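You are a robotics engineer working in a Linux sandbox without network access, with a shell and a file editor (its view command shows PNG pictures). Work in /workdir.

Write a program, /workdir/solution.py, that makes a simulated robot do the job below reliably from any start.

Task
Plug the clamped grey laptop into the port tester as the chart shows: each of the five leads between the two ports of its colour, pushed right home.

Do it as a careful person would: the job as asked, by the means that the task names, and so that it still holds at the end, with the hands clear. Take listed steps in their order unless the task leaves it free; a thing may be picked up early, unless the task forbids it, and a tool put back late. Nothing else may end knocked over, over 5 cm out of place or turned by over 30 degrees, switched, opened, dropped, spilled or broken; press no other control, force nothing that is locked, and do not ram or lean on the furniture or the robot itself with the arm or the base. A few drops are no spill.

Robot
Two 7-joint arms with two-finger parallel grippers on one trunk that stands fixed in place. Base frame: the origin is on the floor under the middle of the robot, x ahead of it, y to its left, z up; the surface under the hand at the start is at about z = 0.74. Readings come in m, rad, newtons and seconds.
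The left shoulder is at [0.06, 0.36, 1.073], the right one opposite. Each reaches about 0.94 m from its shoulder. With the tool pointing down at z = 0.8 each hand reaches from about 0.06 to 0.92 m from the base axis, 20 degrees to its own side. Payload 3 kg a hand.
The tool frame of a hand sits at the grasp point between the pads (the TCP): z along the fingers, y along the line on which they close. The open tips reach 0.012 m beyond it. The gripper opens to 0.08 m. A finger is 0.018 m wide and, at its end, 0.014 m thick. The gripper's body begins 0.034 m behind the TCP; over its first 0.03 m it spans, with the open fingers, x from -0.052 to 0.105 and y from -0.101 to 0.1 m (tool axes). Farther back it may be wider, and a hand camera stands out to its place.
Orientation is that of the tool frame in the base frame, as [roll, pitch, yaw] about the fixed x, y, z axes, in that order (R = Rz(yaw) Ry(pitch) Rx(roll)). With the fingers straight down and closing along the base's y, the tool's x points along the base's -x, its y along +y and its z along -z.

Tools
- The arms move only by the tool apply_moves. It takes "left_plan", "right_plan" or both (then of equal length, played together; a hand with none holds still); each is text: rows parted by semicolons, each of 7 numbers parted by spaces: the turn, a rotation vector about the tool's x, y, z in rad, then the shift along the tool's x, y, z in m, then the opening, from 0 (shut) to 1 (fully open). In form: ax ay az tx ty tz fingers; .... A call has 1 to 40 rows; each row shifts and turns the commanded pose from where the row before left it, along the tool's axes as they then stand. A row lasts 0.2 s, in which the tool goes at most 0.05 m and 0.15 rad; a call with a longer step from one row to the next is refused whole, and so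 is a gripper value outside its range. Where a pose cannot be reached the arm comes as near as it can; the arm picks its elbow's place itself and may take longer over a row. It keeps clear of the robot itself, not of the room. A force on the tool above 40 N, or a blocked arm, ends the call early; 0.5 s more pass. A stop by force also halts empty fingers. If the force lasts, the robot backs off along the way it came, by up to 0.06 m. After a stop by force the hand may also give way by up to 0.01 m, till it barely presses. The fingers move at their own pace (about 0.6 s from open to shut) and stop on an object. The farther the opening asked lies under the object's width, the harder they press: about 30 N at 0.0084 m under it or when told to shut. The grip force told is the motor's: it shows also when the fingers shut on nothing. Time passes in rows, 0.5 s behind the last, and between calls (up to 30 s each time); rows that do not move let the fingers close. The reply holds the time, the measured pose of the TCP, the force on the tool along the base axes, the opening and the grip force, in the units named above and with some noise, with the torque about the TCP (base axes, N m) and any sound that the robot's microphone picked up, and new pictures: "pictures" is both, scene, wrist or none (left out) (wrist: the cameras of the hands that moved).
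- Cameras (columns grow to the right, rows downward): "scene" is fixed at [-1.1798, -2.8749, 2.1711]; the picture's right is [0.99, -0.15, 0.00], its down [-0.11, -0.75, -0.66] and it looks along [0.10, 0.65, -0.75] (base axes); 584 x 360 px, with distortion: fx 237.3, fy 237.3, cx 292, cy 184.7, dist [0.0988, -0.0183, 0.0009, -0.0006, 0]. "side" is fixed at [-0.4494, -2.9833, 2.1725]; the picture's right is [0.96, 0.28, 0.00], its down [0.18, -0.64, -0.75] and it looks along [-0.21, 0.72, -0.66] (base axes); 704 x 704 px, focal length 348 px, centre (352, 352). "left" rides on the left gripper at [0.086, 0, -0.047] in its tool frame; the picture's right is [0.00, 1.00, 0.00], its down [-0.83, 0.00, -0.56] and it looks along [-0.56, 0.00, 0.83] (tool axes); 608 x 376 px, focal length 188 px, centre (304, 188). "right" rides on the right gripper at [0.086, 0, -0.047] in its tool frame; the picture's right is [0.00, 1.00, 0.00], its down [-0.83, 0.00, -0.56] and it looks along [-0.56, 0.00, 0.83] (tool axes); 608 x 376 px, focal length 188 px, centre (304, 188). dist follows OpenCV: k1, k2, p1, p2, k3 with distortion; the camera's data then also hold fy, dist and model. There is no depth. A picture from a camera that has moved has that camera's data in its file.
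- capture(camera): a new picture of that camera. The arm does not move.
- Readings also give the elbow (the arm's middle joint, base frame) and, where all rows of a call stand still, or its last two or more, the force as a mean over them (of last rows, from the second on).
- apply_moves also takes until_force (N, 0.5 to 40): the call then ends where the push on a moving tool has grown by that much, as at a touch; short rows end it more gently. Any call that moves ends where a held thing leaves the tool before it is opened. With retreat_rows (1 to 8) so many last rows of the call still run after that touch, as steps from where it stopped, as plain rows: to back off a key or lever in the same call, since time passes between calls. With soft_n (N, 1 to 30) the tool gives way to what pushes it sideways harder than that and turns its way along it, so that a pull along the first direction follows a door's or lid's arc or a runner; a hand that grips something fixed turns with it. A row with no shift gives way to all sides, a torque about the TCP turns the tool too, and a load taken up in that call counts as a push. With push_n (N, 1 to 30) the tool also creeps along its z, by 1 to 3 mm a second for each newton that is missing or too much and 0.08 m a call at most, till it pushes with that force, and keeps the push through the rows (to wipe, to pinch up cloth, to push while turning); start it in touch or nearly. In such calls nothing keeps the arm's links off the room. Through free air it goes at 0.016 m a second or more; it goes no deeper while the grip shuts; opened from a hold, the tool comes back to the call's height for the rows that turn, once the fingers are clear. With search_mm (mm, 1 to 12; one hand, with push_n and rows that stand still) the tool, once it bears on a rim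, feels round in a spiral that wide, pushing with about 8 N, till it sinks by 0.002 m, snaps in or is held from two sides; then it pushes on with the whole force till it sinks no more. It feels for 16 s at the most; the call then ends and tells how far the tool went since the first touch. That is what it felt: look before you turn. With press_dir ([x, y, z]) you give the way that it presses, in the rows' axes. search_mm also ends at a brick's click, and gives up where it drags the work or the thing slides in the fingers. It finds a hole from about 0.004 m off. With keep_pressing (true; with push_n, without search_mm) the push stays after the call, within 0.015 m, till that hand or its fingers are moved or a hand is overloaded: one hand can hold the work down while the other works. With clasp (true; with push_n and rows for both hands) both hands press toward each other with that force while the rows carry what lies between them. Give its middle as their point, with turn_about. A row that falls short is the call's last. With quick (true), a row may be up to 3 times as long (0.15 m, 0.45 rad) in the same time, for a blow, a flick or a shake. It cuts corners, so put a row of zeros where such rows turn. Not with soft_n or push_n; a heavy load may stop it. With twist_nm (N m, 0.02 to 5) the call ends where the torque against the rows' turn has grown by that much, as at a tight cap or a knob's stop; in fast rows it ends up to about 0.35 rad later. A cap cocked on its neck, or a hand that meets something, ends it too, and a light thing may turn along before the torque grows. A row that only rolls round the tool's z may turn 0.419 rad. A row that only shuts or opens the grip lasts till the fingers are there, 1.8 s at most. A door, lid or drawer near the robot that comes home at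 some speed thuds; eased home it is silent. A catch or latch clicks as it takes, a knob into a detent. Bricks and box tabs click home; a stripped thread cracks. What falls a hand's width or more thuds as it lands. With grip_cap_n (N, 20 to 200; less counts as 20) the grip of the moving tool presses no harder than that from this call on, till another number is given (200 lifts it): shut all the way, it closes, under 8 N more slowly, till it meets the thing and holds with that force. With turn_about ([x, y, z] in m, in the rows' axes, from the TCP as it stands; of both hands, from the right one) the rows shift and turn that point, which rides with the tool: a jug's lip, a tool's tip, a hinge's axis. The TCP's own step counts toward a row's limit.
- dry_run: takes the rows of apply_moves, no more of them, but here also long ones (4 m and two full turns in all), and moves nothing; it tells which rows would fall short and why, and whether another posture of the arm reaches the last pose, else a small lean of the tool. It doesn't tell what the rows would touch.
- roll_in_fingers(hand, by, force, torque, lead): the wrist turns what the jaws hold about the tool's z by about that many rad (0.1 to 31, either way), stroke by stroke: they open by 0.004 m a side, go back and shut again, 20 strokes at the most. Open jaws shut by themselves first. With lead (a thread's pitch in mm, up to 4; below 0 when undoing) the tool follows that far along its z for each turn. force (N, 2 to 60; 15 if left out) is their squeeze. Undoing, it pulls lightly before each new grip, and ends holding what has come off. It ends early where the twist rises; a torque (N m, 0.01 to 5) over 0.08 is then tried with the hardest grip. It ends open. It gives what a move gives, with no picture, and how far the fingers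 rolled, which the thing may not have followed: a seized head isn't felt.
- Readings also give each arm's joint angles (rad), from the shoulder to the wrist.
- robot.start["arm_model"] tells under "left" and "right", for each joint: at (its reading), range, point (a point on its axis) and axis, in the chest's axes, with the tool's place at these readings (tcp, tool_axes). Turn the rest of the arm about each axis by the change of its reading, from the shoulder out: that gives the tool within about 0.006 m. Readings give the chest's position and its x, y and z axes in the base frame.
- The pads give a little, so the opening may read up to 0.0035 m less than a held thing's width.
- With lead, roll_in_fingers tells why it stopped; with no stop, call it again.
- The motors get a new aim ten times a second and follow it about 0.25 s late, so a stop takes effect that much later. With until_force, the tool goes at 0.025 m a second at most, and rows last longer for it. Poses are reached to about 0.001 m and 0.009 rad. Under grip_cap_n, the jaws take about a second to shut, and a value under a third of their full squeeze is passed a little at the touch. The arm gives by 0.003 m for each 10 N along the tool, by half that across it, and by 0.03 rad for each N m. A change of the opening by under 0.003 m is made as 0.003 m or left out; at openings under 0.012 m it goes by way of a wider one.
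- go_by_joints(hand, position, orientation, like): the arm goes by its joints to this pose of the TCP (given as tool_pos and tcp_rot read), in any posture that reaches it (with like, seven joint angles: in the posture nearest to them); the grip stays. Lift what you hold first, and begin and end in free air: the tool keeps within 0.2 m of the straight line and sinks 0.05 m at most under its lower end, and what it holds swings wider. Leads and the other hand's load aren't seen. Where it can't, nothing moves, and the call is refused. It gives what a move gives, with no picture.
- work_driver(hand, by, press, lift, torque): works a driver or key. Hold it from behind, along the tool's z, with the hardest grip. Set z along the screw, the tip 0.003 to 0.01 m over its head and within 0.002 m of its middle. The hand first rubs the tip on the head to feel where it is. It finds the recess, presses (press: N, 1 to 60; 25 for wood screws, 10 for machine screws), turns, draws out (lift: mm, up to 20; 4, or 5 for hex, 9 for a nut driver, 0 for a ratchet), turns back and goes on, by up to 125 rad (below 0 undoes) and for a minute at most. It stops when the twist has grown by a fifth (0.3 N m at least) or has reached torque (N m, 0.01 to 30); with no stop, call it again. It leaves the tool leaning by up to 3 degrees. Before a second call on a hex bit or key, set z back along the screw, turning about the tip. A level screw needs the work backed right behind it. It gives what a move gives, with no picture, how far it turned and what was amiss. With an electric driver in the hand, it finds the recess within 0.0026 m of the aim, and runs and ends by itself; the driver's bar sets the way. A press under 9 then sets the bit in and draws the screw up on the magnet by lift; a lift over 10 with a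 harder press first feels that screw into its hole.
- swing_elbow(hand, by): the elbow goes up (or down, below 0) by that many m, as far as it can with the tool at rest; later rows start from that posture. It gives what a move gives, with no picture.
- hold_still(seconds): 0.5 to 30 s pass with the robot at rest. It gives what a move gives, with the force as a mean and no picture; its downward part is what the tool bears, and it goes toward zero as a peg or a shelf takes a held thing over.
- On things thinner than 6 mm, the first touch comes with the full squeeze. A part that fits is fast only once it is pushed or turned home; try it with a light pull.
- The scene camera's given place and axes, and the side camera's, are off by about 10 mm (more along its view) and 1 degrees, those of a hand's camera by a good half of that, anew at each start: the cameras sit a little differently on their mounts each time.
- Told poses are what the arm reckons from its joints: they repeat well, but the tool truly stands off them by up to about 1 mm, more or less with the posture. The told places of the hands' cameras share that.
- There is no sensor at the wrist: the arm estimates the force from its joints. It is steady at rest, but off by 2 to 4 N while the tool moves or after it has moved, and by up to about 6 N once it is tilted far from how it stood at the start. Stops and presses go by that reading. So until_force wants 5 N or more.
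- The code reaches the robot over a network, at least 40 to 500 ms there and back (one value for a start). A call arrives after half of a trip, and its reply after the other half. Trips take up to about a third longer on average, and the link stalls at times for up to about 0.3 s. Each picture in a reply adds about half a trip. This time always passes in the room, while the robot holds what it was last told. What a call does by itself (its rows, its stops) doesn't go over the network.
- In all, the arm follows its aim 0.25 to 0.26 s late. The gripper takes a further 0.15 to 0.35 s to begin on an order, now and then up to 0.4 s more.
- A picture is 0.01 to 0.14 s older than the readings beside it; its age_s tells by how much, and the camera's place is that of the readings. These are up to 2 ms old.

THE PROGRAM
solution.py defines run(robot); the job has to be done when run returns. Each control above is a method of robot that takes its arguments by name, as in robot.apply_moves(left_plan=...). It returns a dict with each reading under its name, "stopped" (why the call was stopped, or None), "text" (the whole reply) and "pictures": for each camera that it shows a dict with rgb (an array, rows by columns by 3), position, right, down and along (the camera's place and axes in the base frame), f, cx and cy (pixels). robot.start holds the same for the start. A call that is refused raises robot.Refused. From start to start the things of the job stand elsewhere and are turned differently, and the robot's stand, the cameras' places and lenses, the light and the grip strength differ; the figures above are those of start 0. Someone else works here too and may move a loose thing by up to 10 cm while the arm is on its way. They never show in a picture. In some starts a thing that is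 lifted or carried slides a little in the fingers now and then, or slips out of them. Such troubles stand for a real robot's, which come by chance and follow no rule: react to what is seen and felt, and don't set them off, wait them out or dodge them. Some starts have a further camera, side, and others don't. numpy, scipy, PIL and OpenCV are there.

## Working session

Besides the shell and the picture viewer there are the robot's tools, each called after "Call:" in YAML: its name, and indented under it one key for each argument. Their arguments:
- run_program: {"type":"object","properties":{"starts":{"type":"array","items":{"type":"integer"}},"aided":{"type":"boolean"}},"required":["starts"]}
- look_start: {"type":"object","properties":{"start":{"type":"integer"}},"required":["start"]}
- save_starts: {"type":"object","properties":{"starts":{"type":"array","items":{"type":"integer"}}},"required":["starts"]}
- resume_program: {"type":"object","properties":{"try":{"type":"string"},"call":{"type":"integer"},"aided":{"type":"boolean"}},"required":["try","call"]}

Start 0 reads:
t: 0.0
left_tool_pos: [0.602, 0.2227, 1.0187]
left_tcp_rot: [-3.142, 0.002, 3.141]
left_ft_force: [0.0, 0.0, 0.0]
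left_torque: [0.0, 0.0, 0.0]
left_grip_width: 0.08
left_grip_force: 0.0
left_joint angles: [0.152, 0.087, 0.099, 2.1, -0.01, 0.953, 0.257]
left_elbow: [0.1668, 0.336, 1.3811]
right_tool_pos: [0.586, -0.2646, 1.1093]
right_tcp_rot: [-3.142, 0.0, -3.14]
right_ft_force: [0.0, 0.0, 0.0]
right_torque: [0.0, 0.0, 0.0]
right_grip_width: 0.08
right_grip_force: 0.1
right_joint angles: [0.087, -0.066, 0.089, 2.047, 0.005, 1.161, 0.173]
right_elbow: [0.12, -0.347, 1.394]
chest position: [0.0002, 0.0, 1.073]
chest axes: [[1.0, 0.0004, 0.0], [-0.0004, 1.0, 0.0], [0.0, 0.0, 1.0]]
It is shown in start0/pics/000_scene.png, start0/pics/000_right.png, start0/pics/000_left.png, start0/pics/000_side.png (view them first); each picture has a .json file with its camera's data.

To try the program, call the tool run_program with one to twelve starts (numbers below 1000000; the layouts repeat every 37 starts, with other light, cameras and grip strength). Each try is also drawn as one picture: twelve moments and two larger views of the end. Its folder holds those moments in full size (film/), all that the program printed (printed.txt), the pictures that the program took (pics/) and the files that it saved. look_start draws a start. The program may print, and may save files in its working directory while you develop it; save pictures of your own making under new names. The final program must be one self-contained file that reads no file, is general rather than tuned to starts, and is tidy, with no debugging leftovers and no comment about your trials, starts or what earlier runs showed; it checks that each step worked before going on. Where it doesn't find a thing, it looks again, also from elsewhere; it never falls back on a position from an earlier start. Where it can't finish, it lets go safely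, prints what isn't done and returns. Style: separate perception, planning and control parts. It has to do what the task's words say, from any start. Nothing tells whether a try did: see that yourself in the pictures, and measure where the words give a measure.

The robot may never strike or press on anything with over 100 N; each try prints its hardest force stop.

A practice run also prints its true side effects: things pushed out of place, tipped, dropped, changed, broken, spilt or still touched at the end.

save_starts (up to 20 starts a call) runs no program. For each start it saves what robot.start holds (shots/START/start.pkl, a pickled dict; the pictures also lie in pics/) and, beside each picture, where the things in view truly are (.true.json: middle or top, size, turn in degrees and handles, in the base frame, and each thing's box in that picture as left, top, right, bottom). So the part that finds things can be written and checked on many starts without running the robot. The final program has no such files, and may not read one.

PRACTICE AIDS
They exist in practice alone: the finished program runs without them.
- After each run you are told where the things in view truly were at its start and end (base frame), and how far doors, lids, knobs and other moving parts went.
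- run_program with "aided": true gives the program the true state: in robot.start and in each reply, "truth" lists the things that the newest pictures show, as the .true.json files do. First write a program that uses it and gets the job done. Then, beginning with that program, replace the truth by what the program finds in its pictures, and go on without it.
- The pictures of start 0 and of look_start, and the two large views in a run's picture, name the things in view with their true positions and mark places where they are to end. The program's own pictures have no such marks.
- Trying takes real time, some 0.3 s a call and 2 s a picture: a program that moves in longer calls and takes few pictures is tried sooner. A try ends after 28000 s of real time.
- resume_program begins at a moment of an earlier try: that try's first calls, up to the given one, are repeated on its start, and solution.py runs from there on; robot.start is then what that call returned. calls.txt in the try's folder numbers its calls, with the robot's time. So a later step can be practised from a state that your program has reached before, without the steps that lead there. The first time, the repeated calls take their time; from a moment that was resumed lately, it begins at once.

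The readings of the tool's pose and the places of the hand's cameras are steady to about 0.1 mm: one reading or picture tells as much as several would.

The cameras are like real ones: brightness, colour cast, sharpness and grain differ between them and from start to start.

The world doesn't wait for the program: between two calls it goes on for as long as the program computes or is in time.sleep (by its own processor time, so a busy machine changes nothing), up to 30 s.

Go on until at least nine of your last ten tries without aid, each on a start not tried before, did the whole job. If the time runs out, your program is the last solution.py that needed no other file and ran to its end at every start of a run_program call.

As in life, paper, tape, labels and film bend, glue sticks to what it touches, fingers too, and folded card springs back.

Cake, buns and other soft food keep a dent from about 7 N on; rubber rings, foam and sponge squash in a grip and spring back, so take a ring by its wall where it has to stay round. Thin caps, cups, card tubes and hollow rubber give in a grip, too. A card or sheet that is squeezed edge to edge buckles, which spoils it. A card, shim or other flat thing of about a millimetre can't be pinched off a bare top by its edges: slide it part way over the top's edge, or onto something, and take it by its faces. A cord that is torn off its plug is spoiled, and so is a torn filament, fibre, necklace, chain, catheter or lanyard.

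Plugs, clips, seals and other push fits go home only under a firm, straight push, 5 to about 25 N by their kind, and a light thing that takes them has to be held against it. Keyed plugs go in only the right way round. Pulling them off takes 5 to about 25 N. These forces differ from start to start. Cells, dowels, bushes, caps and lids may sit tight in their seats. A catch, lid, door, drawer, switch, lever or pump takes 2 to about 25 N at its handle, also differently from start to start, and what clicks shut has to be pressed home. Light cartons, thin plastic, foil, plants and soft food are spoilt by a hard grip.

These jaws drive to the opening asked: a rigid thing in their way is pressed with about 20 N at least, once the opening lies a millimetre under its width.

```bash
cd /workdir; ls -laR . | head -50; cat start0/pics/*.json; nproc; free -g; python3 -c "import numpy, scipy, cv2, PIL; print(numpy.__version__, scipy.__version__, cv2.__version__, PIL.__version__)"; python3 --version
```

```text
.:
total 16
drwxr-xr-x  4 agent agent 4096 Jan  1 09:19 .
drwxr-xr-x 22 root  root  4096 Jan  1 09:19 ..
drwxr-xr-x  2 agent agent 4096 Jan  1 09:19 pics
drwxr-xr-x  3 agent agent 4096 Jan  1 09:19 start0

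./pics:
total 8
drwxr-xr-x 2 agent agent 4096 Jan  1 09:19 .
drwxr-xr-x 4 agent agent 4096 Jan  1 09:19 ..

./start0:
total 12
drwxr-xr-x 3 agent agent 4096 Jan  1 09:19 .
drwxr-xr-x 4 agent agent 4096 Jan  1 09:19 ..
drwxr-xr-x 2 agent agent 4096 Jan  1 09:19 pics

./start0/pics:
total 1664
drwxr-xr-x 2 agent agent   4096 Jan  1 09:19 .
drwxr-xr-x 3 agent agent   4096 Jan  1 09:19 ..
-rw-r--r-- 1 agent agent    194 Jan  1  1970 000_left.json
-rw-r--r-- 1 agent agent 337507 Jan  1  1970 000_left.png
-rw-r--r-- 1 agent agent    197 Jan  1  1970 000_right.json
-rw-r--r-- 1 agent agent 322187 Jan  1  1970 000_right.png
-rw-r--r-- 1 agent agent    279 Jan  1  1970 000_scene.json
-rw-r--r-- 1 agent agent 319182 Jan  1  1970 000_scene.png
-rw-r--r-- 1 agent agent    198 Jan  1  1970 000_side.json
-rw-r--r-- 1 agent agent 694083 Jan  1  1970 000_side.png
{"position": [0.5158, 0.2233, 1.0657], "right": [-0.0, 1.0, -0.0008], "down": [0.8257, 0.0004, 0.5641], "along": [0.5641, -0.0006, -0.8257], "f": 188.4, "cx": 304.0, "cy": 188.0, "age_s": 0.049}{"position": [0.4998, -0.2652, 1.1567], "right": [-0.0023, 1.0, -0.0012], "down": [0.8269, 0.0026, 0.5624], "along": [0.5624, 0.0002, -0.8269], "f": 188.4, "cx": 304.0, "cy": 188.0, "age_s": 0.022}{"position": [-1.1798, -2.8749, 2.1711], "right": [0.9884, -0.1516, 0.0], "down": [-0.1143, -0.7451, -0.6571], "along": [0.0996, 0.6495, -0.7538], "f": 237.3, "cx": 292.0, "cy": 184.7, "fy": 237.3, "dist": [0.0988, -0.0183, 0.0009, -0.0006, 0], "model": "radial", "age_s": 0.061}{"position": [-0.4494, -2.9833, 2.1725], "right": [0.9613, 0.2756, 0.0], "down": [0.183, -0.6382, -0.7478], "along": [-0.2061, 0.7189, -0.6639], "f": 347.6, "cx": 352.0, "cy": 352.0, "age_s": 0.079}2
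               total        used        free      shared  buff/cache   available
Mem:               3           0           3           0           0           3
Swap:              0           0           0
2.3.5 1.16.1 4.12.0 12.3.0
Python 3.13.15
```

View /workdir/start0/pics/000_scene.png

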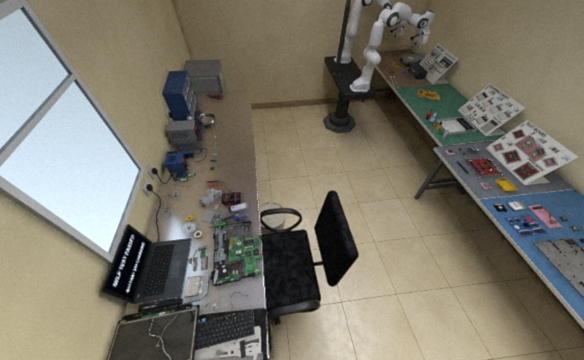

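View /workdir/start0/pics/000_right.png

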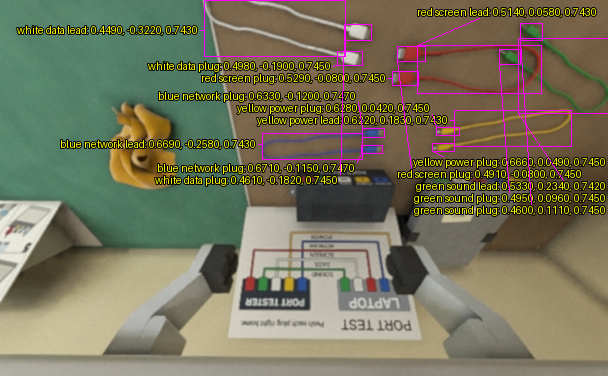

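View /workdir/start0/pics/000_left.png

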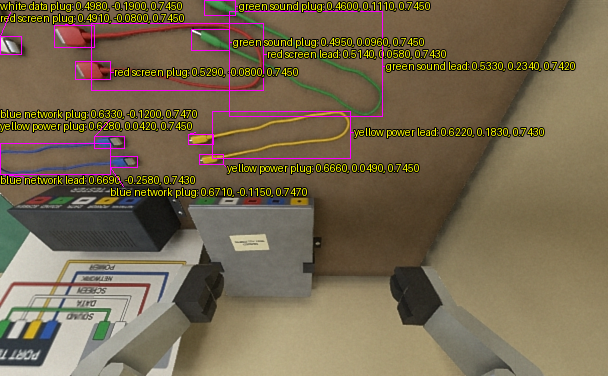

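View /workdir/start0/pics/000_side.png

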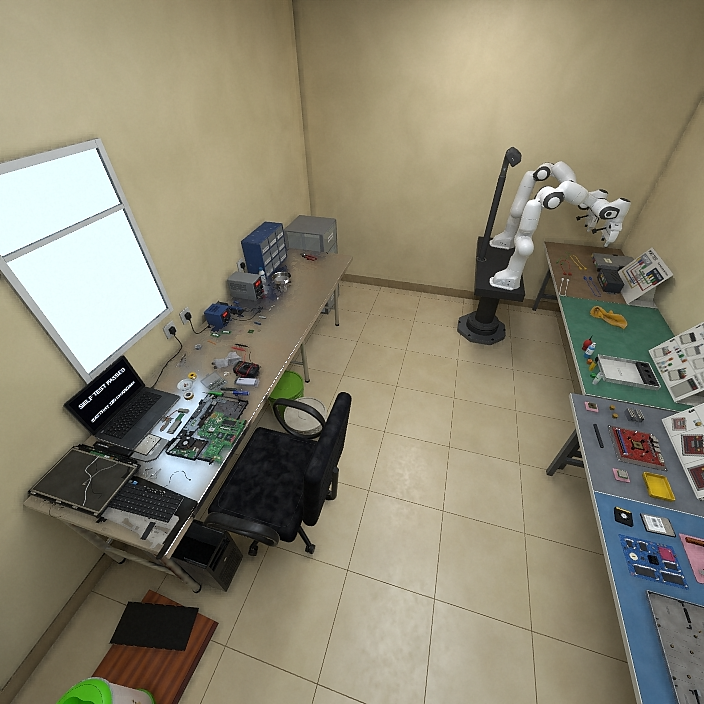

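Call:
save_starts:
  starts: [0,1,2,3,4,5,6,7,8,9,10,11,12,13,14,15,16,17,18,19]

```text
shots/0: start.pkl, pics/000_scene.true.json, pics/000_right.true.json, pics/000_left.true.json, pics/000_side.true.json
shots/1: start.pkl, pics/000_scene.true.json, pics/000_right.true.json, pics/000_left.true.json, pics/000_side.true.json
shots/2: start.pkl, pics/000_scene.true.json, pics/000_right.true.json, pics/000_left.true.json, pics/000_side.true.json
shots/3: start.pkl, pics/000_scene.true.json, pics/000_right.true.json, pics/000_left.true.json, pics/000_side.true.json
shots/4: start.pkl, pics/000_scene.true.json, pics/000_right.true.json, pics/000_left.true.json, pics/000_side.true.json
shots/5: start.pkl, pics/000_scene.true.json, pics/000_right.true.json, pics/000_left.true.json, pics/000_side.true.json
shots/6: start.pkl, pics/000_scene.true.json, pics/000_right.true.json, pics/000_left.true.json, pics/000_side.true.json
shots/7: start.pkl, pics/000_scene.true.json, pics/000_right.true.json, pics/000_left.true.json, pics/000_side.true.json
shots/8: start.pkl, pics/000_scene.true.json, pics/000_right.true.json, pics/000_left.true.json, pics/000_side.true.json
shots/9: start.pkl, pics/000_scene.true.json, pics/000_right.true.json, pics/000_left.true.json, pics/000_side.true.json
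shots/10: start.pkl, pics/000_scene.true.json, pics/000_right.true.json, pics/000_left.true.json, pics/000_side.true.json
shots/11: start.pkl, pics/000_scene.true.json, pics/000_right.true.json, pics/000_left.true.json, pics/000_side.true.json
shots/12: start.pkl, pics/000_scene.true.json, pics/000_right.true.json, pics/000_left.true.json, pics/000_side.true.json
shots/13: start.pkl, pics/000_scene.true.json, pics/000_right.true.json, pics/000_left.true.json, pics/000_side.true.json
shots/14: start.pkl, pics/000_scene.true.json, pics/000_right.true.json, pics/000_left.true.json, pics/000_side.true.json
shots/15: start.pkl, pics/000_scene.true.json, pics/000_right.true.json, pics/000_left.true.json, pics/000_side.true.json
shots/16: start.pkl, pics/000_scene.true.json, pics/000_right.true.json, pics/000_left.true.json, pics/000_side.true.json
shots/17: start.pkl, pics/000_scene.true.json, pics/000_right.true.json, pics/000_left.true.json, pics/000_side.true.json
shots/18: start.pkl, pics/000_scene.true.json, pics/000_right.true.json, pics/000_left.true.json, pics/000_side.true.json
shots/19: start.pkl, pics/000_scene.true.json, pics/000_right.true.json, pics/000_left.true.json, pics/000_side.true.json
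```

Call:
look_start:
  start: 1

```text
t: 0.0
left_tool_pos: [0.5412, 0.1628, 1.0297]
left_tcp_rot: [-3.141, 0.002, 3.141]
left_ft_force: [0.0, 0.0, 0.0]
left_torque: [0.0, 0.0, 0.0]
left_grip_width: 0.08
left_grip_force: 0.0
left_joint angles: [0.3, -0.035, 0.089, 2.224, 0.003, 0.951, 0.386]
left_elbow: [0.1249, 0.332, 1.3919]
right_tool_pos: [0.6, -0.2252, 1.0745]
right_tcp_rot: [3.142, 0.0, 3.141]
right_ft_force: [0.0, 0.0, 0.0]
right_torque: [0.0, 0.0, 0.0]
right_grip_width: 0.08
right_grip_force: 0.0
right_joint angles: [0.166, 0.024, 0.079, 2.03, -0.002, 1.087, 0.246]
right_elbow: [0.1479, -0.3389, 1.3871]
chest position: [-0.0001, 0.0, 1.073]
chest axes: [[1.0, 0.0004, 0.0], [-0.0004, 1.0, 0.0], [0.0, 0.0, 1.0]]
pictures: runs/002_start1/pics/000_scene.png, runs/002_start1/pics/000_right.png, runs/002_start1/pics/000_left.png, runs/002_start1/pics/000_side.png
```

```bash
cd /workdir; ls -R shots/0 runs; cat shots/0/pics/000_left.true.json; echo; cat shots/0/pics/000_right.true.json; echo;  cat shots/0/pics/000_side.true.json; python3 -c "
import pickle
s=pickle.load(open('shots/0/start.pkl','rb'))
for k,v in s.items():
    if k!='pictures': print(k, v)
    else:
        for c,p in v.items(): print(c,{a:(b if a!='rgb' else b.shape) for a,b in p.items()})
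"
```

```text
runs:
002_start1

runs/002_start1:
pics

runs/002_start1/pics:
000_left.json
000_left.png
000_right.json
000_right.png
000_scene.json
000_scene.png
000_side.json
000_side.png

shots/0:
pics
start.pkl

shots/0/pics:
000_left.json
000_left.png
000_left.true.json
000_right.json
000_right.png
000_right.true.json
000_scene.json
000_scene.png
000_scene.true.json
000_side.json
000_side.png
000_side.true.json
{"time_s": 0.0, "things": [{"name": "yellow power lead", "centre": [0.622, 0.183, 0.743], "corners": [[0.591, 0.283, 0.742], [0.625, 0.062, 0.745], [0.662, 0.069, 0.745], [0.62, 0.286, 0.742]], "top_z": 0.746, "box": [212, 111, 350, 158]}, {"name": "yellow power plug", "centre": [0.666, 0.049, 0.745], "size": [0.012, 0.011, 0.046], "yaw": -170.0, "tilt": 90, "foot_top_z": [0.74, 0.751], "box": [199, 154, 223, 164]}, {"name": "yellow power plug", "centre": [0.628, 0.042, 0.745], "size": [0.012, 0.011, 0.046], "yaw": -170.0, "tilt": 90, "foot_top_z": [0.74, 0.751], "box": [188, 134, 213, 144]}, {"name": "blue network lead", "centre": [0.669, -0.258, 0.743], "corners": [[0.636, -0.141, 0.747], [0.665, -0.365, 0.742], [0.697, -0.362, 0.742], [0.674, -0.137, 0.747]], "top_z": 0.748, "box": [0, 143, 110, 174]}, {"name": "blue network plug", "centre": [0.671, -0.115, 0.747], "size": [0.015, 0.014, 0.047], "yaw": 7.0, "tilt": 90, "foot_top_z": [0.74, 0.754], "box": [110, 156, 137, 167]}, {"name": "blue network plug", "centre": [0.633, -0.12, 0.747], "size": [0.015, 0.014, 0.047], "yaw": 7.0, "tilt": 90, "foot_top_z": [0.74, 0.754], "box": [94, 136, 124, 148]}, {"name": "red screen lead", "centre": [0.514, 0.058, 0.743], "corners": [[0.491, -0.06, 0.745], [0.529, -0.06, 0.745], [0.543, 0.15, 0.745], [0.498, 0.153, 0.745]], "top_z": 0.747, "box": [91, 23, 263, 90]}, {"name":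 "red screen plug", "centre": [0.529, -0.08, 0.745], "size": [0.021, 0.011, 0.045], "yaw": -180.0, "tilt": 90, "foot_top_z": [0.74, 0.751], "box": [75, 61, 110, 79]}, {"name": "red screen plug", "centre": [0.491, -0.08, 0.745], "size": [0.021, 0.011, 0.045], "yaw": -180.0, "tilt": 90, "foot_top_z": [0.74, 0.751], "box": [54, 25, 94, 47]}, {"name": "white data lead", "centre": [0.449, -0.322, 0.743], "corners": [[0.411, -0.424, 0.742], [0.44, -0.429, 0.742], [0.493, -0.21, 0.745], [0.456, -0.202, 0.745]], "top_z": 0.745}, {"name": "white data plug", "centre": [0.498, -0.19, 0.745], "size": [0.017, 0.01, 0.045], "yaw": -12.0, "tilt": 90, "foot_top_z": [0.74, 0.75], "box": [0, 36, 21, 54]}, {"name": "white data plug", "centre": [0.461, -0.182, 0.745], "size": [0.017, 0.01, 0.045], "yaw": -12.0, "tilt": 90, "foot_top_z": [0.74, 0.75]}, {"name": "green sound lead", "centre": [0.533, 0.234, 0.742], "corners": [[0.468, 0.131, 0.745], [0.503, 0.117, 0.745], [0.589, 0.321, 0.742], [0.561, 0.334, 0.742]], "top_z": 0.745, "box": [229, 11, 382, 116]}, {"name": "green sound plug", "centre": [0.495, 0.096, 0.745], "size": [0.01, 0.01, 0.048], "yaw": 157.0, "tilt": 90, "foot_top_z": [0.74, 0.75], "box": [191, 29, 229, 50]}, {"name": "green sound plug", "centre": [0.46, 0.111, 0.745], "size": [0.01, 0.01, 0.048], "yaw": 157.0, "tilt": 90, "foot_top_z": [0.74, 0.75], "box": [204, 0, 235, 15]}]}
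{"time_s": 0.0, "things": [{"name": "yellow power lead", "centre": [0.622, 0.183, 0.743], "corners": [[0.591, 0.283, 0.742], [0.625, 0.062, 0.745], [0.662, 0.069, 0.745], [0.62, 0.286, 0.742]], "top_z": 0.746, "box": [454, 110, 571, 146]}, {"name": "yellow power plug", "centre": [0.666, 0.049, 0.745], "size": [0.012, 0.011, 0.046], "yaw": -170.0, "tilt": 90, "foot_top_z": [0.74, 0.751], "box": [432, 143, 454, 151]}, {"name": "yellow power plug", "centre": [0.628, 0.042, 0.745], "size": [0.012, 0.011, 0.046], "yaw": -170.0, "tilt": 90, "foot_top_z": [0.74, 0.751], "box": [436, 127, 459, 135]}, {"name": "blue network lead", "centre": [0.669, -0.258, 0.743], "corners": [[0.636, -0.141, 0.747], [0.665, -0.365, 0.742], [0.697, -0.362, 0.742], [0.674, -0.137, 0.747]], "top_z": 0.748, "box": [262, 133, 362, 159]}, {"name": "blue network plug", "centre": [0.671, -0.115, 0.747], "size": [0.015, 0.014, 0.047], "yaw": 7.0, "tilt": 90, "foot_top_z": [0.74, 0.754], "box": [361, 145, 382, 153]}, {"name": "blue network plug", "centre": [0.633, -0.12, 0.747], "size": [0.015, 0.014, 0.047], "yaw": 7.0, "tilt": 90, "foot_top_z": [0.74, 0.754], "box": [362, 128, 384, 137]}, {"name": "red screen lead", "centre": [0.514, 0.058, 0.743], "corners": [[0.491, -0.06, 0.745], [0.529, -0.06, 0.745], [0.543, 0.15, 0.745], [0.498, 0.153, 0.745]], "top_z": 0.747, "box": [417, 45, 541, 93]}, {"name": "red screen plug", "centre": [0.529, -0.08, 0.745], "size": [0.021, 0.011, 0.045], "yaw": -180.0, "tilt": 90, "foot_top_z": [0.74, 0.751], "box": [392, 71, 418, 85]}, {"name": "red screen plug", "centre": [0.491, -0.08, 0.745], "size": [0.021, 0.011, 0.045], "yaw": -180.0, "tilt": 90, "foot_top_z": [0.74, 0.751], "box": [397, 46, 425, 61]}, {"name": "white data lead", "centre": [0.449, -0.322, 0.743], "corners":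 [[0.411, -0.424, 0.742], [0.44, -0.429, 0.742], [0.493, -0.21, 0.745], [0.456, -0.202, 0.745]], "top_z": 0.745, "box": [204, 0, 345, 56]}, {"name": "white data plug", "centre": [0.498, -0.19, 0.745], "size": [0.017, 0.01, 0.045], "yaw": -12.0, "tilt": 90, "foot_top_z": [0.74, 0.75], "box": [337, 51, 362, 65]}, {"name": "white data plug", "centre": [0.461, -0.182, 0.745], "size": [0.017, 0.01, 0.045], "yaw": -12.0, "tilt": 90, "foot_top_z": [0.74, 0.75], "box": [344, 24, 371, 40]}, {"name": "green sound lead", "centre": [0.533, 0.234, 0.742], "corners": [[0.468, 0.131, 0.745], [0.503, 0.117, 0.745], [0.589, 0.321, 0.742], [0.561, 0.334, 0.742]], "top_z": 0.745, "box": [518, 38, 608, 113]}, {"name": "green sound plug", "centre": [0.495, 0.096, 0.745], "size": [0.01, 0.01, 0.048], "yaw": 157.0, "tilt": 90, "foot_top_z": [0.74, 0.75], "box": [499, 49, 520, 64]}, {"name": "green sound plug", "centre": [0.46, 0.111, 0.745], "size": [0.01, 0.01, 0.048], "yaw": 157.0, "tilt": 90, "foot_top_z": [0.74, 0.75], "box": [520, 23, 542, 40]}]}
{"time_s": 0.0, "things": [{"name": "yellow power lead", "centre": [0.622, 0.183, 0.743], "corners": [[0.591, 0.283, 0.742], [0.625, 0.062, 0.745], [0.662, 0.069, 0.745], [0.62, 0.286, 0.742]], "top_z": 0.746}, {"name": "yellow power plug", "centre": [0.666, 0.049, 0.745], "size": [0.012, 0.011, 0.046], "yaw": -170.0, "tilt": 90, "foot_top_z": [0.74, 0.751]}, {"name": "yellow power plug", "centre": [0.628, 0.042, 0.745], "size": [0.012, 0.011, 0.046], "yaw": -170.0, "tilt": 90, "foot_top_z": [0.74, 0.751]}, {"name": "blue network lead", "centre": [0.669, -0.258, 0.743], "corners": [[0.636, -0.141, 0.747], [0.665, -0.365, 0.742], [0.697, -0.362, 0.742], [0.674, -0.137, 0.747]], "top_z": 0.748}, {"name": "blue network plug", "centre": [0.671, -0.115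, 0.747], "size": [0.015, 0.014, 0.047], "yaw": 7.0, "tilt": 90, "foot_top_z": [0.74, 0.754]}, {"name": "blue network plug", "centre": [0.633, -0.12, 0.747], "size": [0.015, 0.014, 0.047], "yaw": 7.0, "tilt": 90, "foot_top_z": [0.74, 0.754]}, {"name": "red screen lead", "centre": [0.514, 0.058, 0.743], "corners": [[0.491, -0.06, 0.745], [0.529, -0.06, 0.745], [0.543, 0.15, 0.745], [0.498, 0.153, 0.745]], "top_z": 0.747}, {"name": "red screen plug", "centre": [0.529, -0.08, 0.745], "size": [0.021, 0.011, 0.045], "yaw": -180.0, "tilt": 90, "foot_top_z": [0.74, 0.751]}, {"name": "red screen plug", "centre": [0.491, -0.08, 0.745], "size": [0.021, 0.011, 0.045], "yaw": -180.0, "tilt": 90, "foot_top_z": [0.74, 0.751]}, {"name": "white data lead", "centre": [0.449, -0.322, 0.743], "corners": [[0.411, -0.424, 0.742], [0.44, -0.429, 0.742], [0.493, -0.21, 0.745], [0.456, -0.202, 0.745]], "top_z": 0.745}, {"name": "white data plug", "centre": [0.498, -0.19, 0.745], "size": [0.017, 0.01, 0.045], "yaw": -12.0, "tilt": 90, "foot_top_z": [0.74, 0.75]}, {"name": "white data plug", "centre": [0.461, -0.182, 0.745], "size": [0.017, 0.01, 0.045], "yaw": -12.0, "tilt": 90, "foot_top_z": [0.74, 0.75]}, {"name": "green sound lead", "centre": [0.533, 0.234, 0.742], "corners": [[0.468, 0.131, 0.745], [0.503, 0.117, 0.745], [0.589, 0.321, 0.742], [0.561, 0.334, 0.742]], "top_z": 0.745}, {"name": "green sound plug", "centre": [0.495, 0.096, 0.745], "size": [0.01, 0.01, 0.048], "yaw": 157.0, "tilt": 90, "foot_top_z": [0.74, 0.75]}, {"name": "green sound plug", "centre": [0.46, 0.111, 0.745], "size": [0.01, 0.01, 0.048], "yaw": 157.0, "tilt": 90, "foot_top_z": [0.74, 0.75]}]}stopped None
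text t: 0.0
left_tool_pos: [0.602, 0.2227, 1.0187]
left_tcp_rot: [-3.142, 0.002, 3.141]
left_ft_force: [0.0, 0.0, 0.0]
left_torque: [0.0, 0.0, 0.0]
left_grip_width: 0.08
left_grip_force: 0.0
left_joint angles: [0.152, 0.087, 0.099, 2.1, -0.01, 0.953, 0.257]
left_elbow: [0.1668, 0.336, 1.3811]
right_tool_pos: [0.586, -0.2646, 1.1093]
right_tcp_rot: [-3.142, 0.0, -3.14]
right_ft_force: [0.0, 0.0, 0.0]
right_torque: [0.0, 0.0, 0.0]
right_grip_width: 0.08
right_grip_force: 0.1
right_joint angles: [0.087, -0.066, 0.089, 2.047, 0.005, 1.161, 0.173]
right_elbow: [0.12, -0.347, 1.394]
chest position: [0.0002, 0.0, 1.073]
chest axes: [[1.0, 0.0004, 0.0], [-0.0004, 1.0, 0.0], [0.0, 0.0, 1.0]]
t 0.0
left_tool_pos [0.602, 0.2227, 1.0187]
left_tcp_rot [-3.142, 0.002, 3.141]
left_ft_force [0.0, 0.0, 0.0]
left_torque [0.0, 0.0, 0.0]
left_grip_width 0.08
left_grip_force 0.0
left_joint angles [0.152, 0.087, 0.099, 2.1, -0.01, 0.953, 0.257]
left_elbow [0.1668, 0.336, 1.3811]
right_tool_pos [0.586, -0.2646, 1.1093]
right_tcp_rot [-3.142, 0.0, -3.14]
right_ft_force [0.0, 0.0, 0.0]
right_torque [0.0, 0.0, 0.0]
right_grip_width 0.08
right_grip_force 0.1
right_joint angles [0.087, -0.066, 0.089, 2.047, 0.005, 1.161, 0.173]
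right_elbow [0.12, -0.347, 1.394]
chest position [0.0002, 0.0, 1.073]
chest axes [[1.0, 0.0004, 0.0], [-0.0004, 1.0, 0.0], [0.0, 0.0, 1.0]]
scene {'position': array([-1.1798, -2.8749,  2.1711]), 'right': array([ 0.9884, -0.1516,  0.    ]), 'down': array([-0.1143, -0.7451, -0.6571]), 'along': array([ 0.0996,  0.6495, -0.7538]), 'f': 237.3, 'cx': 292.0, 'cy': 184.7, 'fy': 237.3, 'dist': array([ 0.0988, -0.0183,  0.0009, -0.0006,  0.    ]), 'model': 'radial', 'age_s': 0.061, 'rgb': (360, 584, 3)}
right {'position': array([ 0.4998, -0.2652,  1.1567]), 'right': array([-0.0023,  1.    , -0.0012]), 'down': array([0.8269, 0.0026, 0.5624]), 'along': array([ 5.624e-01,  2.000e-04, -8.269e-01]), 'f': 188.4, 'cx': 304.0, 'cy': 188.0, 'age_s': 0.022, 'rgb': (376, 608, 3)}
left {'position': array([0.5158, 0.2233, 1.0657]), 'right': array([-0.e+00,  1.e+00, -8.e-04]), 'down': array([8.257e-01, 4.000e-04, 5.641e-01]), 'along': array([ 5.641e-01, -6.000e-04, -8.257e-01]), 'f': 188.4, 'cx': 304.0, 'cy': 188.0, 'age_s': 0.049, 'rgb': (376, 608, 3)}
side {'position': array([-0.4494, -2.9833,  2.1725]), 'right': array([0.9613, 0.2756, 0.    ]), 'down': array([ 0.183 , -0.6382, -0.7478]), 'along': array([-0.2061,  0.7189, -0.6639]), 'f': 347.6, 'cx': 352.0, 'cy': 352.0, 'age_s': 0.079, 'rgb': (704, 704, 3)}
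arm_model {'left': {'at': [0.15115, 0.08762, 0.09879, 2.1005, -0.011, 0.95243, 0.25569], 'range': [[-2.86234, 2.86234], [-1.72788, 1.72788], [-2.86234, 2.86234], [0.10472, 3.03687], [-2.86234, 2.86234], [-0.57596, 3.12414], [-3.64774, 2.07694]], 'point': [[0.06, 0.36, 0.0], [0.06, 0.36, 0.0], [0.0873, 0.3558, 0.3148], [0.1669, 0.3355, 0.3076], [0.5164, 0.245, 0.1528], [0.5164, 0.245, 0.1528], [0.6017, 0.2227, 0.0459]], 'axis': [[0.0, 0.0, -1.0], [0.1506, 0.9886, 0.0], [-0.0865, 0.0132, -0.9962], [0.247, 0.969, -0.0086], [-0.7892, 0.2064, 0.5784], [0.2532, 0.9674, 0.0004], [-0.0017, 0.0001, 1.0]], 'slides': [False, False, False, False, False, False, False], 'tcp': [0.6019, 0.2227, -0.0541], 'tool_axes': [[-1.0, 0.0003, -0.0017], [0.0003, 1.0, -0.0001], [0.0017, -0.0001, -1.0]]}, 'right': {'at': [0.08744, -0.06597, 0.08954, 2.04675, 0.00593, 1.16082, 0.17244], 'range': [[-2.86234, 2.86234], [-1.72788, 1.72788], [-2.86234, 2.86234], [0.10472, 3.03687], [-2.86234, 2.86234], [-0.57596, 3.12414], [-3.64774, 2.07694]], 'point': [[0.06, -0.36, 0.0], [0.06, -0.36, 0.0], [0.0392, -0.3618, 0.3153], [0.1203, -0.3473, 0.3207], [0.4994, -0.28, 0.2432], [0.4994, -0.28, 0.2432], [0.586, -0.2648, 0.1362]], 'axis': [[0.0, 0.0, 1.0], [-0.0874, 0.9962, 0.0], [-0.0657, -0.0058, 0.9978], [-0.1759, 0.9844, -0.0059], [0.9031, 0.159, -0.3988], [-0.1736, 0.9848, -0.0005], [-0.0001, -0.0005, -1.0]], 'slides': [False, False, False, False, False, False, False], 'tcp': [0.586, -0.2648, 0.0362], 'tool_axes': [[-1.0, -0.002, 0.0001], [-0.002, 1.0, -0.0005], [-0.0001, -0.0005, -1.0]]}}
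```

Call:
save_starts:
  starts: [20,21,22,23,24,25,26,27,28,29,30,31,32,33,34,35,36]

```text
shots/20: start.pkl, pics/000_scene.true.json, pics/000_right.true.json, pics/000_left.true.json, pics/000_side.true.json
shots/21: start.pkl, pics/000_scene.true.json, pics/000_right.true.json, pics/000_left.true.json, pics/000_side.true.json
shots/22: start.pkl, pics/000_scene.true.json, pics/000_right.true.json, pics/000_left.true.json, pics/000_side.true.json
shots/23: start.pkl, pics/000_scene.true.json, pics/000_right.true.json, pics/000_left.true.json, pics/000_side.true.json
shots/24: start.pkl, pics/000_scene.true.json, pics/000_right.true.json, pics/000_left.true.json, pics/000_side.true.json
shots/25: start.pkl, pics/000_scene.true.json, pics/000_right.true.json, pics/000_left.true.json, pics/000_side.true.json
shots/26: start.pkl, pics/000_scene.true.json, pics/000_right.true.json, pics/000_left.true.json, pics/000_side.true.json
shots/27: start.pkl, pics/000_scene.true.json, pics/000_right.true.json, pics/000_left.true.json, pics/000_side.true.json
shots/28: start.pkl, pics/000_scene.true.json, pics/000_right.true.json, pics/000_left.true.json, pics/000_side.true.json
shots/29: start.pkl, pics/000_scene.true.json, pics/000_right.true.json, pics/000_left.true.json, pics/000_side.true.json
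shots/30: start.pkl, pics/000_scene.true.json, pics/000_right.true.json, pics/000_left.true.json, pics/000_side.true.json
shots/31: start.pkl, pics/000_scene.true.json, pics/000_right.true.json, pics/000_left.true.json, pics/000_side.true.json
shots/32: start.pkl, pics/000_scene.true.json, pics/000_right.true.json, pics/000_left.true.json, pics/000_side.true.json
shots/33: start.pkl, pics/000_scene.true.json, pics/000_right.true.json, pics/000_left.true.json, pics/000_side.true.json
shots/34: start.pkl, pics/000_scene.true.json, pics/000_right.true.json, pics/000_left.true.json, pics/000_side.true.json
shots/35: start.pkl, pics/000_scene.true.json, pics/000_right.true.json, pics/000_left.true.json, pics/000_side.true.json
shots/36: start.pkl, pics/000_scene.true.json, pics/000_right.true.json, pics/000_left.true.json, pics/000_side.true.json
```

```bash
cd /workdir; mkdir -p dev view; cat > dev/mont.py <<'E'
import pickle, numpy as np, cv2
for k in range(0,37,6):
    rows=[]
    for s in range(k,min(k+6,37)):
        d=pickle.load(open(f'shots/{s}/start.pkl','rb'))
        im=np.hstack([d['pictures']['right']['rgb'],d['pictures']['left']['rgb']])[:,:,::-1].copy()
        im=im[:300]
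        im=np.ascontiguousarray(im)
        cv2.putText(im,str(s),(5,20),0,0.7,(0,255,255),2)
        rows.append(im)
    cv2.imwrite(f'view/m{k}.png',np.vstack(rows))
E
python3 dev/mont.py; python3 -c "
import pickle
for s in range(37):
    d=pickle.load(open(f'shots/{s}/start.pkl','rb'))
    print(s,d['left_tool_pos'],d['right_tool_pos'],d['chest position'],list(d['pictures']),d['pictures']['left']['f'],d['pictures']['right']['f'],d['pictures']['left']['rgb'].shape, 'dist' in d['pictures']['left'])
"
```

```text
0 [0.602, 0.2227, 1.0187] [0.586, -0.2646, 1.1093] [0.0002, 0.0, 1.073] ['scene', 'right', 'left', 'side'] 188.4 188.4 (376, 608, 3) False
1 [0.5412, 0.1628, 1.0297] [0.6, -0.2252, 1.0745] [-0.0001, 0.0, 1.073] ['scene', 'right', 'left', 'side'] 188.4 188.4 (376, 608, 3) False
2 [0.4567, 0.3486, 1.1069] [0.5124, -0.099, 1.0419] [-0.0, 0.0, 1.0731] ['scene', 'right', 'left', 'side'] 188.4 188.4 (376, 608, 3) False
3 [0.5945, 0.2423, 1.0138] [0.4962, -0.1699, 1.1187] [-0.0, 0.0001, 1.0729] ['scene', 'right', 'left', 'side'] 188.4 188.4 (376, 608, 3) False
4 [0.4858, 0.3555, 1.0181] [0.5983, -0.2135, 1.0804] [-0.0, 0.0, 1.0729] ['scene', 'right', 'left', 'side'] 188.4 188.4 (376, 608, 3) False
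5 [0.5211, 0.2394, 1.0539] [0.6043, -0.2053, 1.0267] [0.0, 0.0001, 1.073] ['scene', 'right', 'left', 'side'] 188.4 188.4 (376, 608, 3) False
6 [0.4054, 0.3368, 1.0667] [0.407, -0.0526, 1.0971] [0.0001, 0.0, 1.0732] ['scene', 'right', 'left', 'side'] 188.4 188.4 (376, 608, 3) False
7 [0.5266, 0.2362, 1.0973] [0.648, -0.1673, 1.0525] [0.0, -0.0002, 1.0732] ['scene', 'right', 'left', 'side'] 188.4 188.4 (376, 608, 3) False
8 [0.5123, 0.3744, 1.1126] [0.6117, -0.1144, 1.0686] [0.0002, -0.0001, 1.0731] ['scene', 'right', 'left', 'side'] 188.4 188.4 (376, 608, 3) False
9 [0.525, 0.2146, 1.0723] [0.5099, -0.2045, 1.0117] [0.0, -0.0, 1.073] ['scene', 'right', 'left', 'side'] 188.4 188.4 (376, 608, 3) False
10 [0.5588, 0.2019, 1.019] [0.5772, -0.3163, 1.09] [-0.0001, -0.0002, 1.073] ['scene', 'right', 'left', 'side'] 188.4 188.4 (376, 608, 3) False
11 [0.533, 0.2832, 1.0302] [0.6165, -0.2576, 1.1056] [-0.0001, 0.0002, 1.073] ['scene', 'right', 'left', 'side'] 188.4 188.4 (376, 608, 3) False
12 [0.5016, 0.2477, 1.0178] [0.6317, -0.1988, 1.0947] [0.0002, -0.0, 1.0731] ['scene', 'right', 'left', 'side'] 188.4 188.4 (376, 608, 3) False
13 [0.6242, 0.2591, 1.0189] [0.5062, -0.2195, 1.043] [0.0, 0.0001, 1.0729] ['scene', 'right', 'left', 'side'] 188.4 188.4 (376, 608, 3) False
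14 [0.6043, 0.2953, 1.0384] [0.6001, -0.2586, 1.0413] [-0.0001, -0.0001, 1.0731] ['scene', 'right', 'left', 'side'] 188.4 188.4 (376, 608, 3) False
15 [0.5021, 0.2756, 1.0482] [0.6226, -0.1887, 1.0175] [-0.0, -0.0, 1.073] ['scene', 'right', 'left', 'side'] 188.4 188.4 (376, 608, 3) False
16 [0.5403, 0.2486, 1.0944] [0.4796, -0.293, 1.0161] [0.0002, 0.0001, 1.073] ['scene', 'right', 'left', 'side'] 188.4 188.4 (376, 608, 3) False
17 [0.561, 0.3693, 1.0932] [0.6151, -0.1492, 1.111] [-0.0001, 0.0001, 1.073] ['scene', 'right', 'left', 'side'] 188.4 188.4 (376, 608, 3) False
18 [0.4408, 0.344, 1.0954] [0.5395, -0.162, 1.1192] [-0.0002, -0.0, 1.0731] ['scene', 'right', 'left', 'side'] 188.4 188.4 (376, 608, 3) False
19 [0.5436, 0.4277, 1.0878] [0.5276, -0.1157, 1.0838] [0.0002, 0.0003, 1.0731] ['scene', 'right', 'left', 'side'] 188.4 188.4 (376, 608, 3) False
20 [0.5418, 0.2757, 1.0636] [0.5404, -0.1353, 1.0986] [0.0001, -0.0, 1.0731] ['scene', 'right', 'left', 'side'] 188.4 188.4 (376, 608, 3) False
21 [0.5015, 0.4478, 1.039] [0.4085, -0.0385, 1.1075] [0.0001, -0.0001, 1.0732] ['scene', 'right', 'left', 'side'] 188.4 188.4 (376, 608, 3) False
22 [0.5518, 0.329, 1.0983] [0.5392, -0.2523, 1.0616] [0.0001, 0.0001, 1.0731] ['scene', 'right', 'left', 'side'] 188.4 188.4 (376, 608, 3) False
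23 [0.5784, 0.3553, 1.0906] [0.5898, -0.1222, 1.1079] [-0.0, -0.0001, 1.0731] ['scene', 'right', 'left', 'side'] 188.4 188.4 (376, 608, 3) False
24 [0.4326, 0.3186, 1.097] [0.511, -0.1804, 1.0965] [-0.0001, 0.0001, 1.073] ['scene', 'right', 'left', 'side'] 188.4 188.4 (376, 608, 3) False
25 [0.5277, 0.168, 1.111] [0.6236, -0.3145, 1.0852] [-0.0002, -0.0001, 1.0729] ['scene', 'right', 'left', 'side'] 188.4 188.4 (376, 608, 3) False
26 [0.5318, 0.1886, 1.1014] [0.5902, -0.3225, 1.1028] [-0.0001, 0.0, 1.0731] ['scene', 'right', 'left', 'side'] 188.4 188.4 (376, 608, 3) False
27 [0.6102, 0.2531, 1.0511] [0.5729, -0.1787, 1.0252] [0.0001, -0.0, 1.0729] ['scene', 'right', 'left', 'side'] 188.4 188.4 (376, 608, 3) False
28 [0.5311, 0.2574, 1.0555] [0.5143, -0.1343, 1.0949] [-0.0001, -0.0, 1.0729] ['scene', 'right', 'left', 'side'] 188.4 188.4 (376, 608, 3) False
29 [0.5778, 0.2199, 1.016] [0.5499, -0.2142, 1.0178] [-0.0, -0.0, 1.0731] ['scene', 'right', 'left', 'side'] 188.4 188.4 (376, 608, 3) False
30 [0.5198, 0.1953, 1.1124] [0.6326, -0.2813, 1.0301] [0.0001, -0.0001, 1.0729] ['scene', 'right', 'left', 'side'] 188.4 188.4 (376, 608, 3) False
31 [0.6177, 0.1868, 1.0203] [0.5006, -0.2309, 1.0443] [-0.0, 0.0, 1.0729] ['scene', 'right', 'left', 'side'] 188.4 188.4 (376, 608, 3) False
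32 [0.5905, 0.2348, 1.065] [0.6429, -0.2471, 1.0918] [-0.0, 0.0001, 1.073] ['scene', 'right', 'left', 'side'] 188.4 188.4 (376, 608, 3) False
33 [0.5021, 0.1849, 1.0471] [0.4893, -0.222, 1.0191] [0.0, -0.0001, 1.073] ['scene', 'right', 'left', 'side'] 188.4 188.4 (376, 608, 3) False
34 [0.5414, 0.1737, 1.0201] [0.5285, -0.2501, 1.0535] [0.0002, -0.0001, 1.073] ['scene', 'right', 'left', 'side'] 188.4 188.4 (376, 608, 3) False
35 [0.6195, 0.1935, 1.0644] [0.6104, -0.2143, 1.0825] [-0.0001, -0.0002, 1.073] ['scene', 'right', 'left', 'side'] 188.4 188.4 (376, 608, 3) False
36 [0.4822, 0.2259, 1.056] [0.5414, -0.1592, 1.0786] [0.0001, -0.0, 1.0731] ['scene', 'right', 'left', 'side'] 188.4 188.4 (376, 608, 3) False
```

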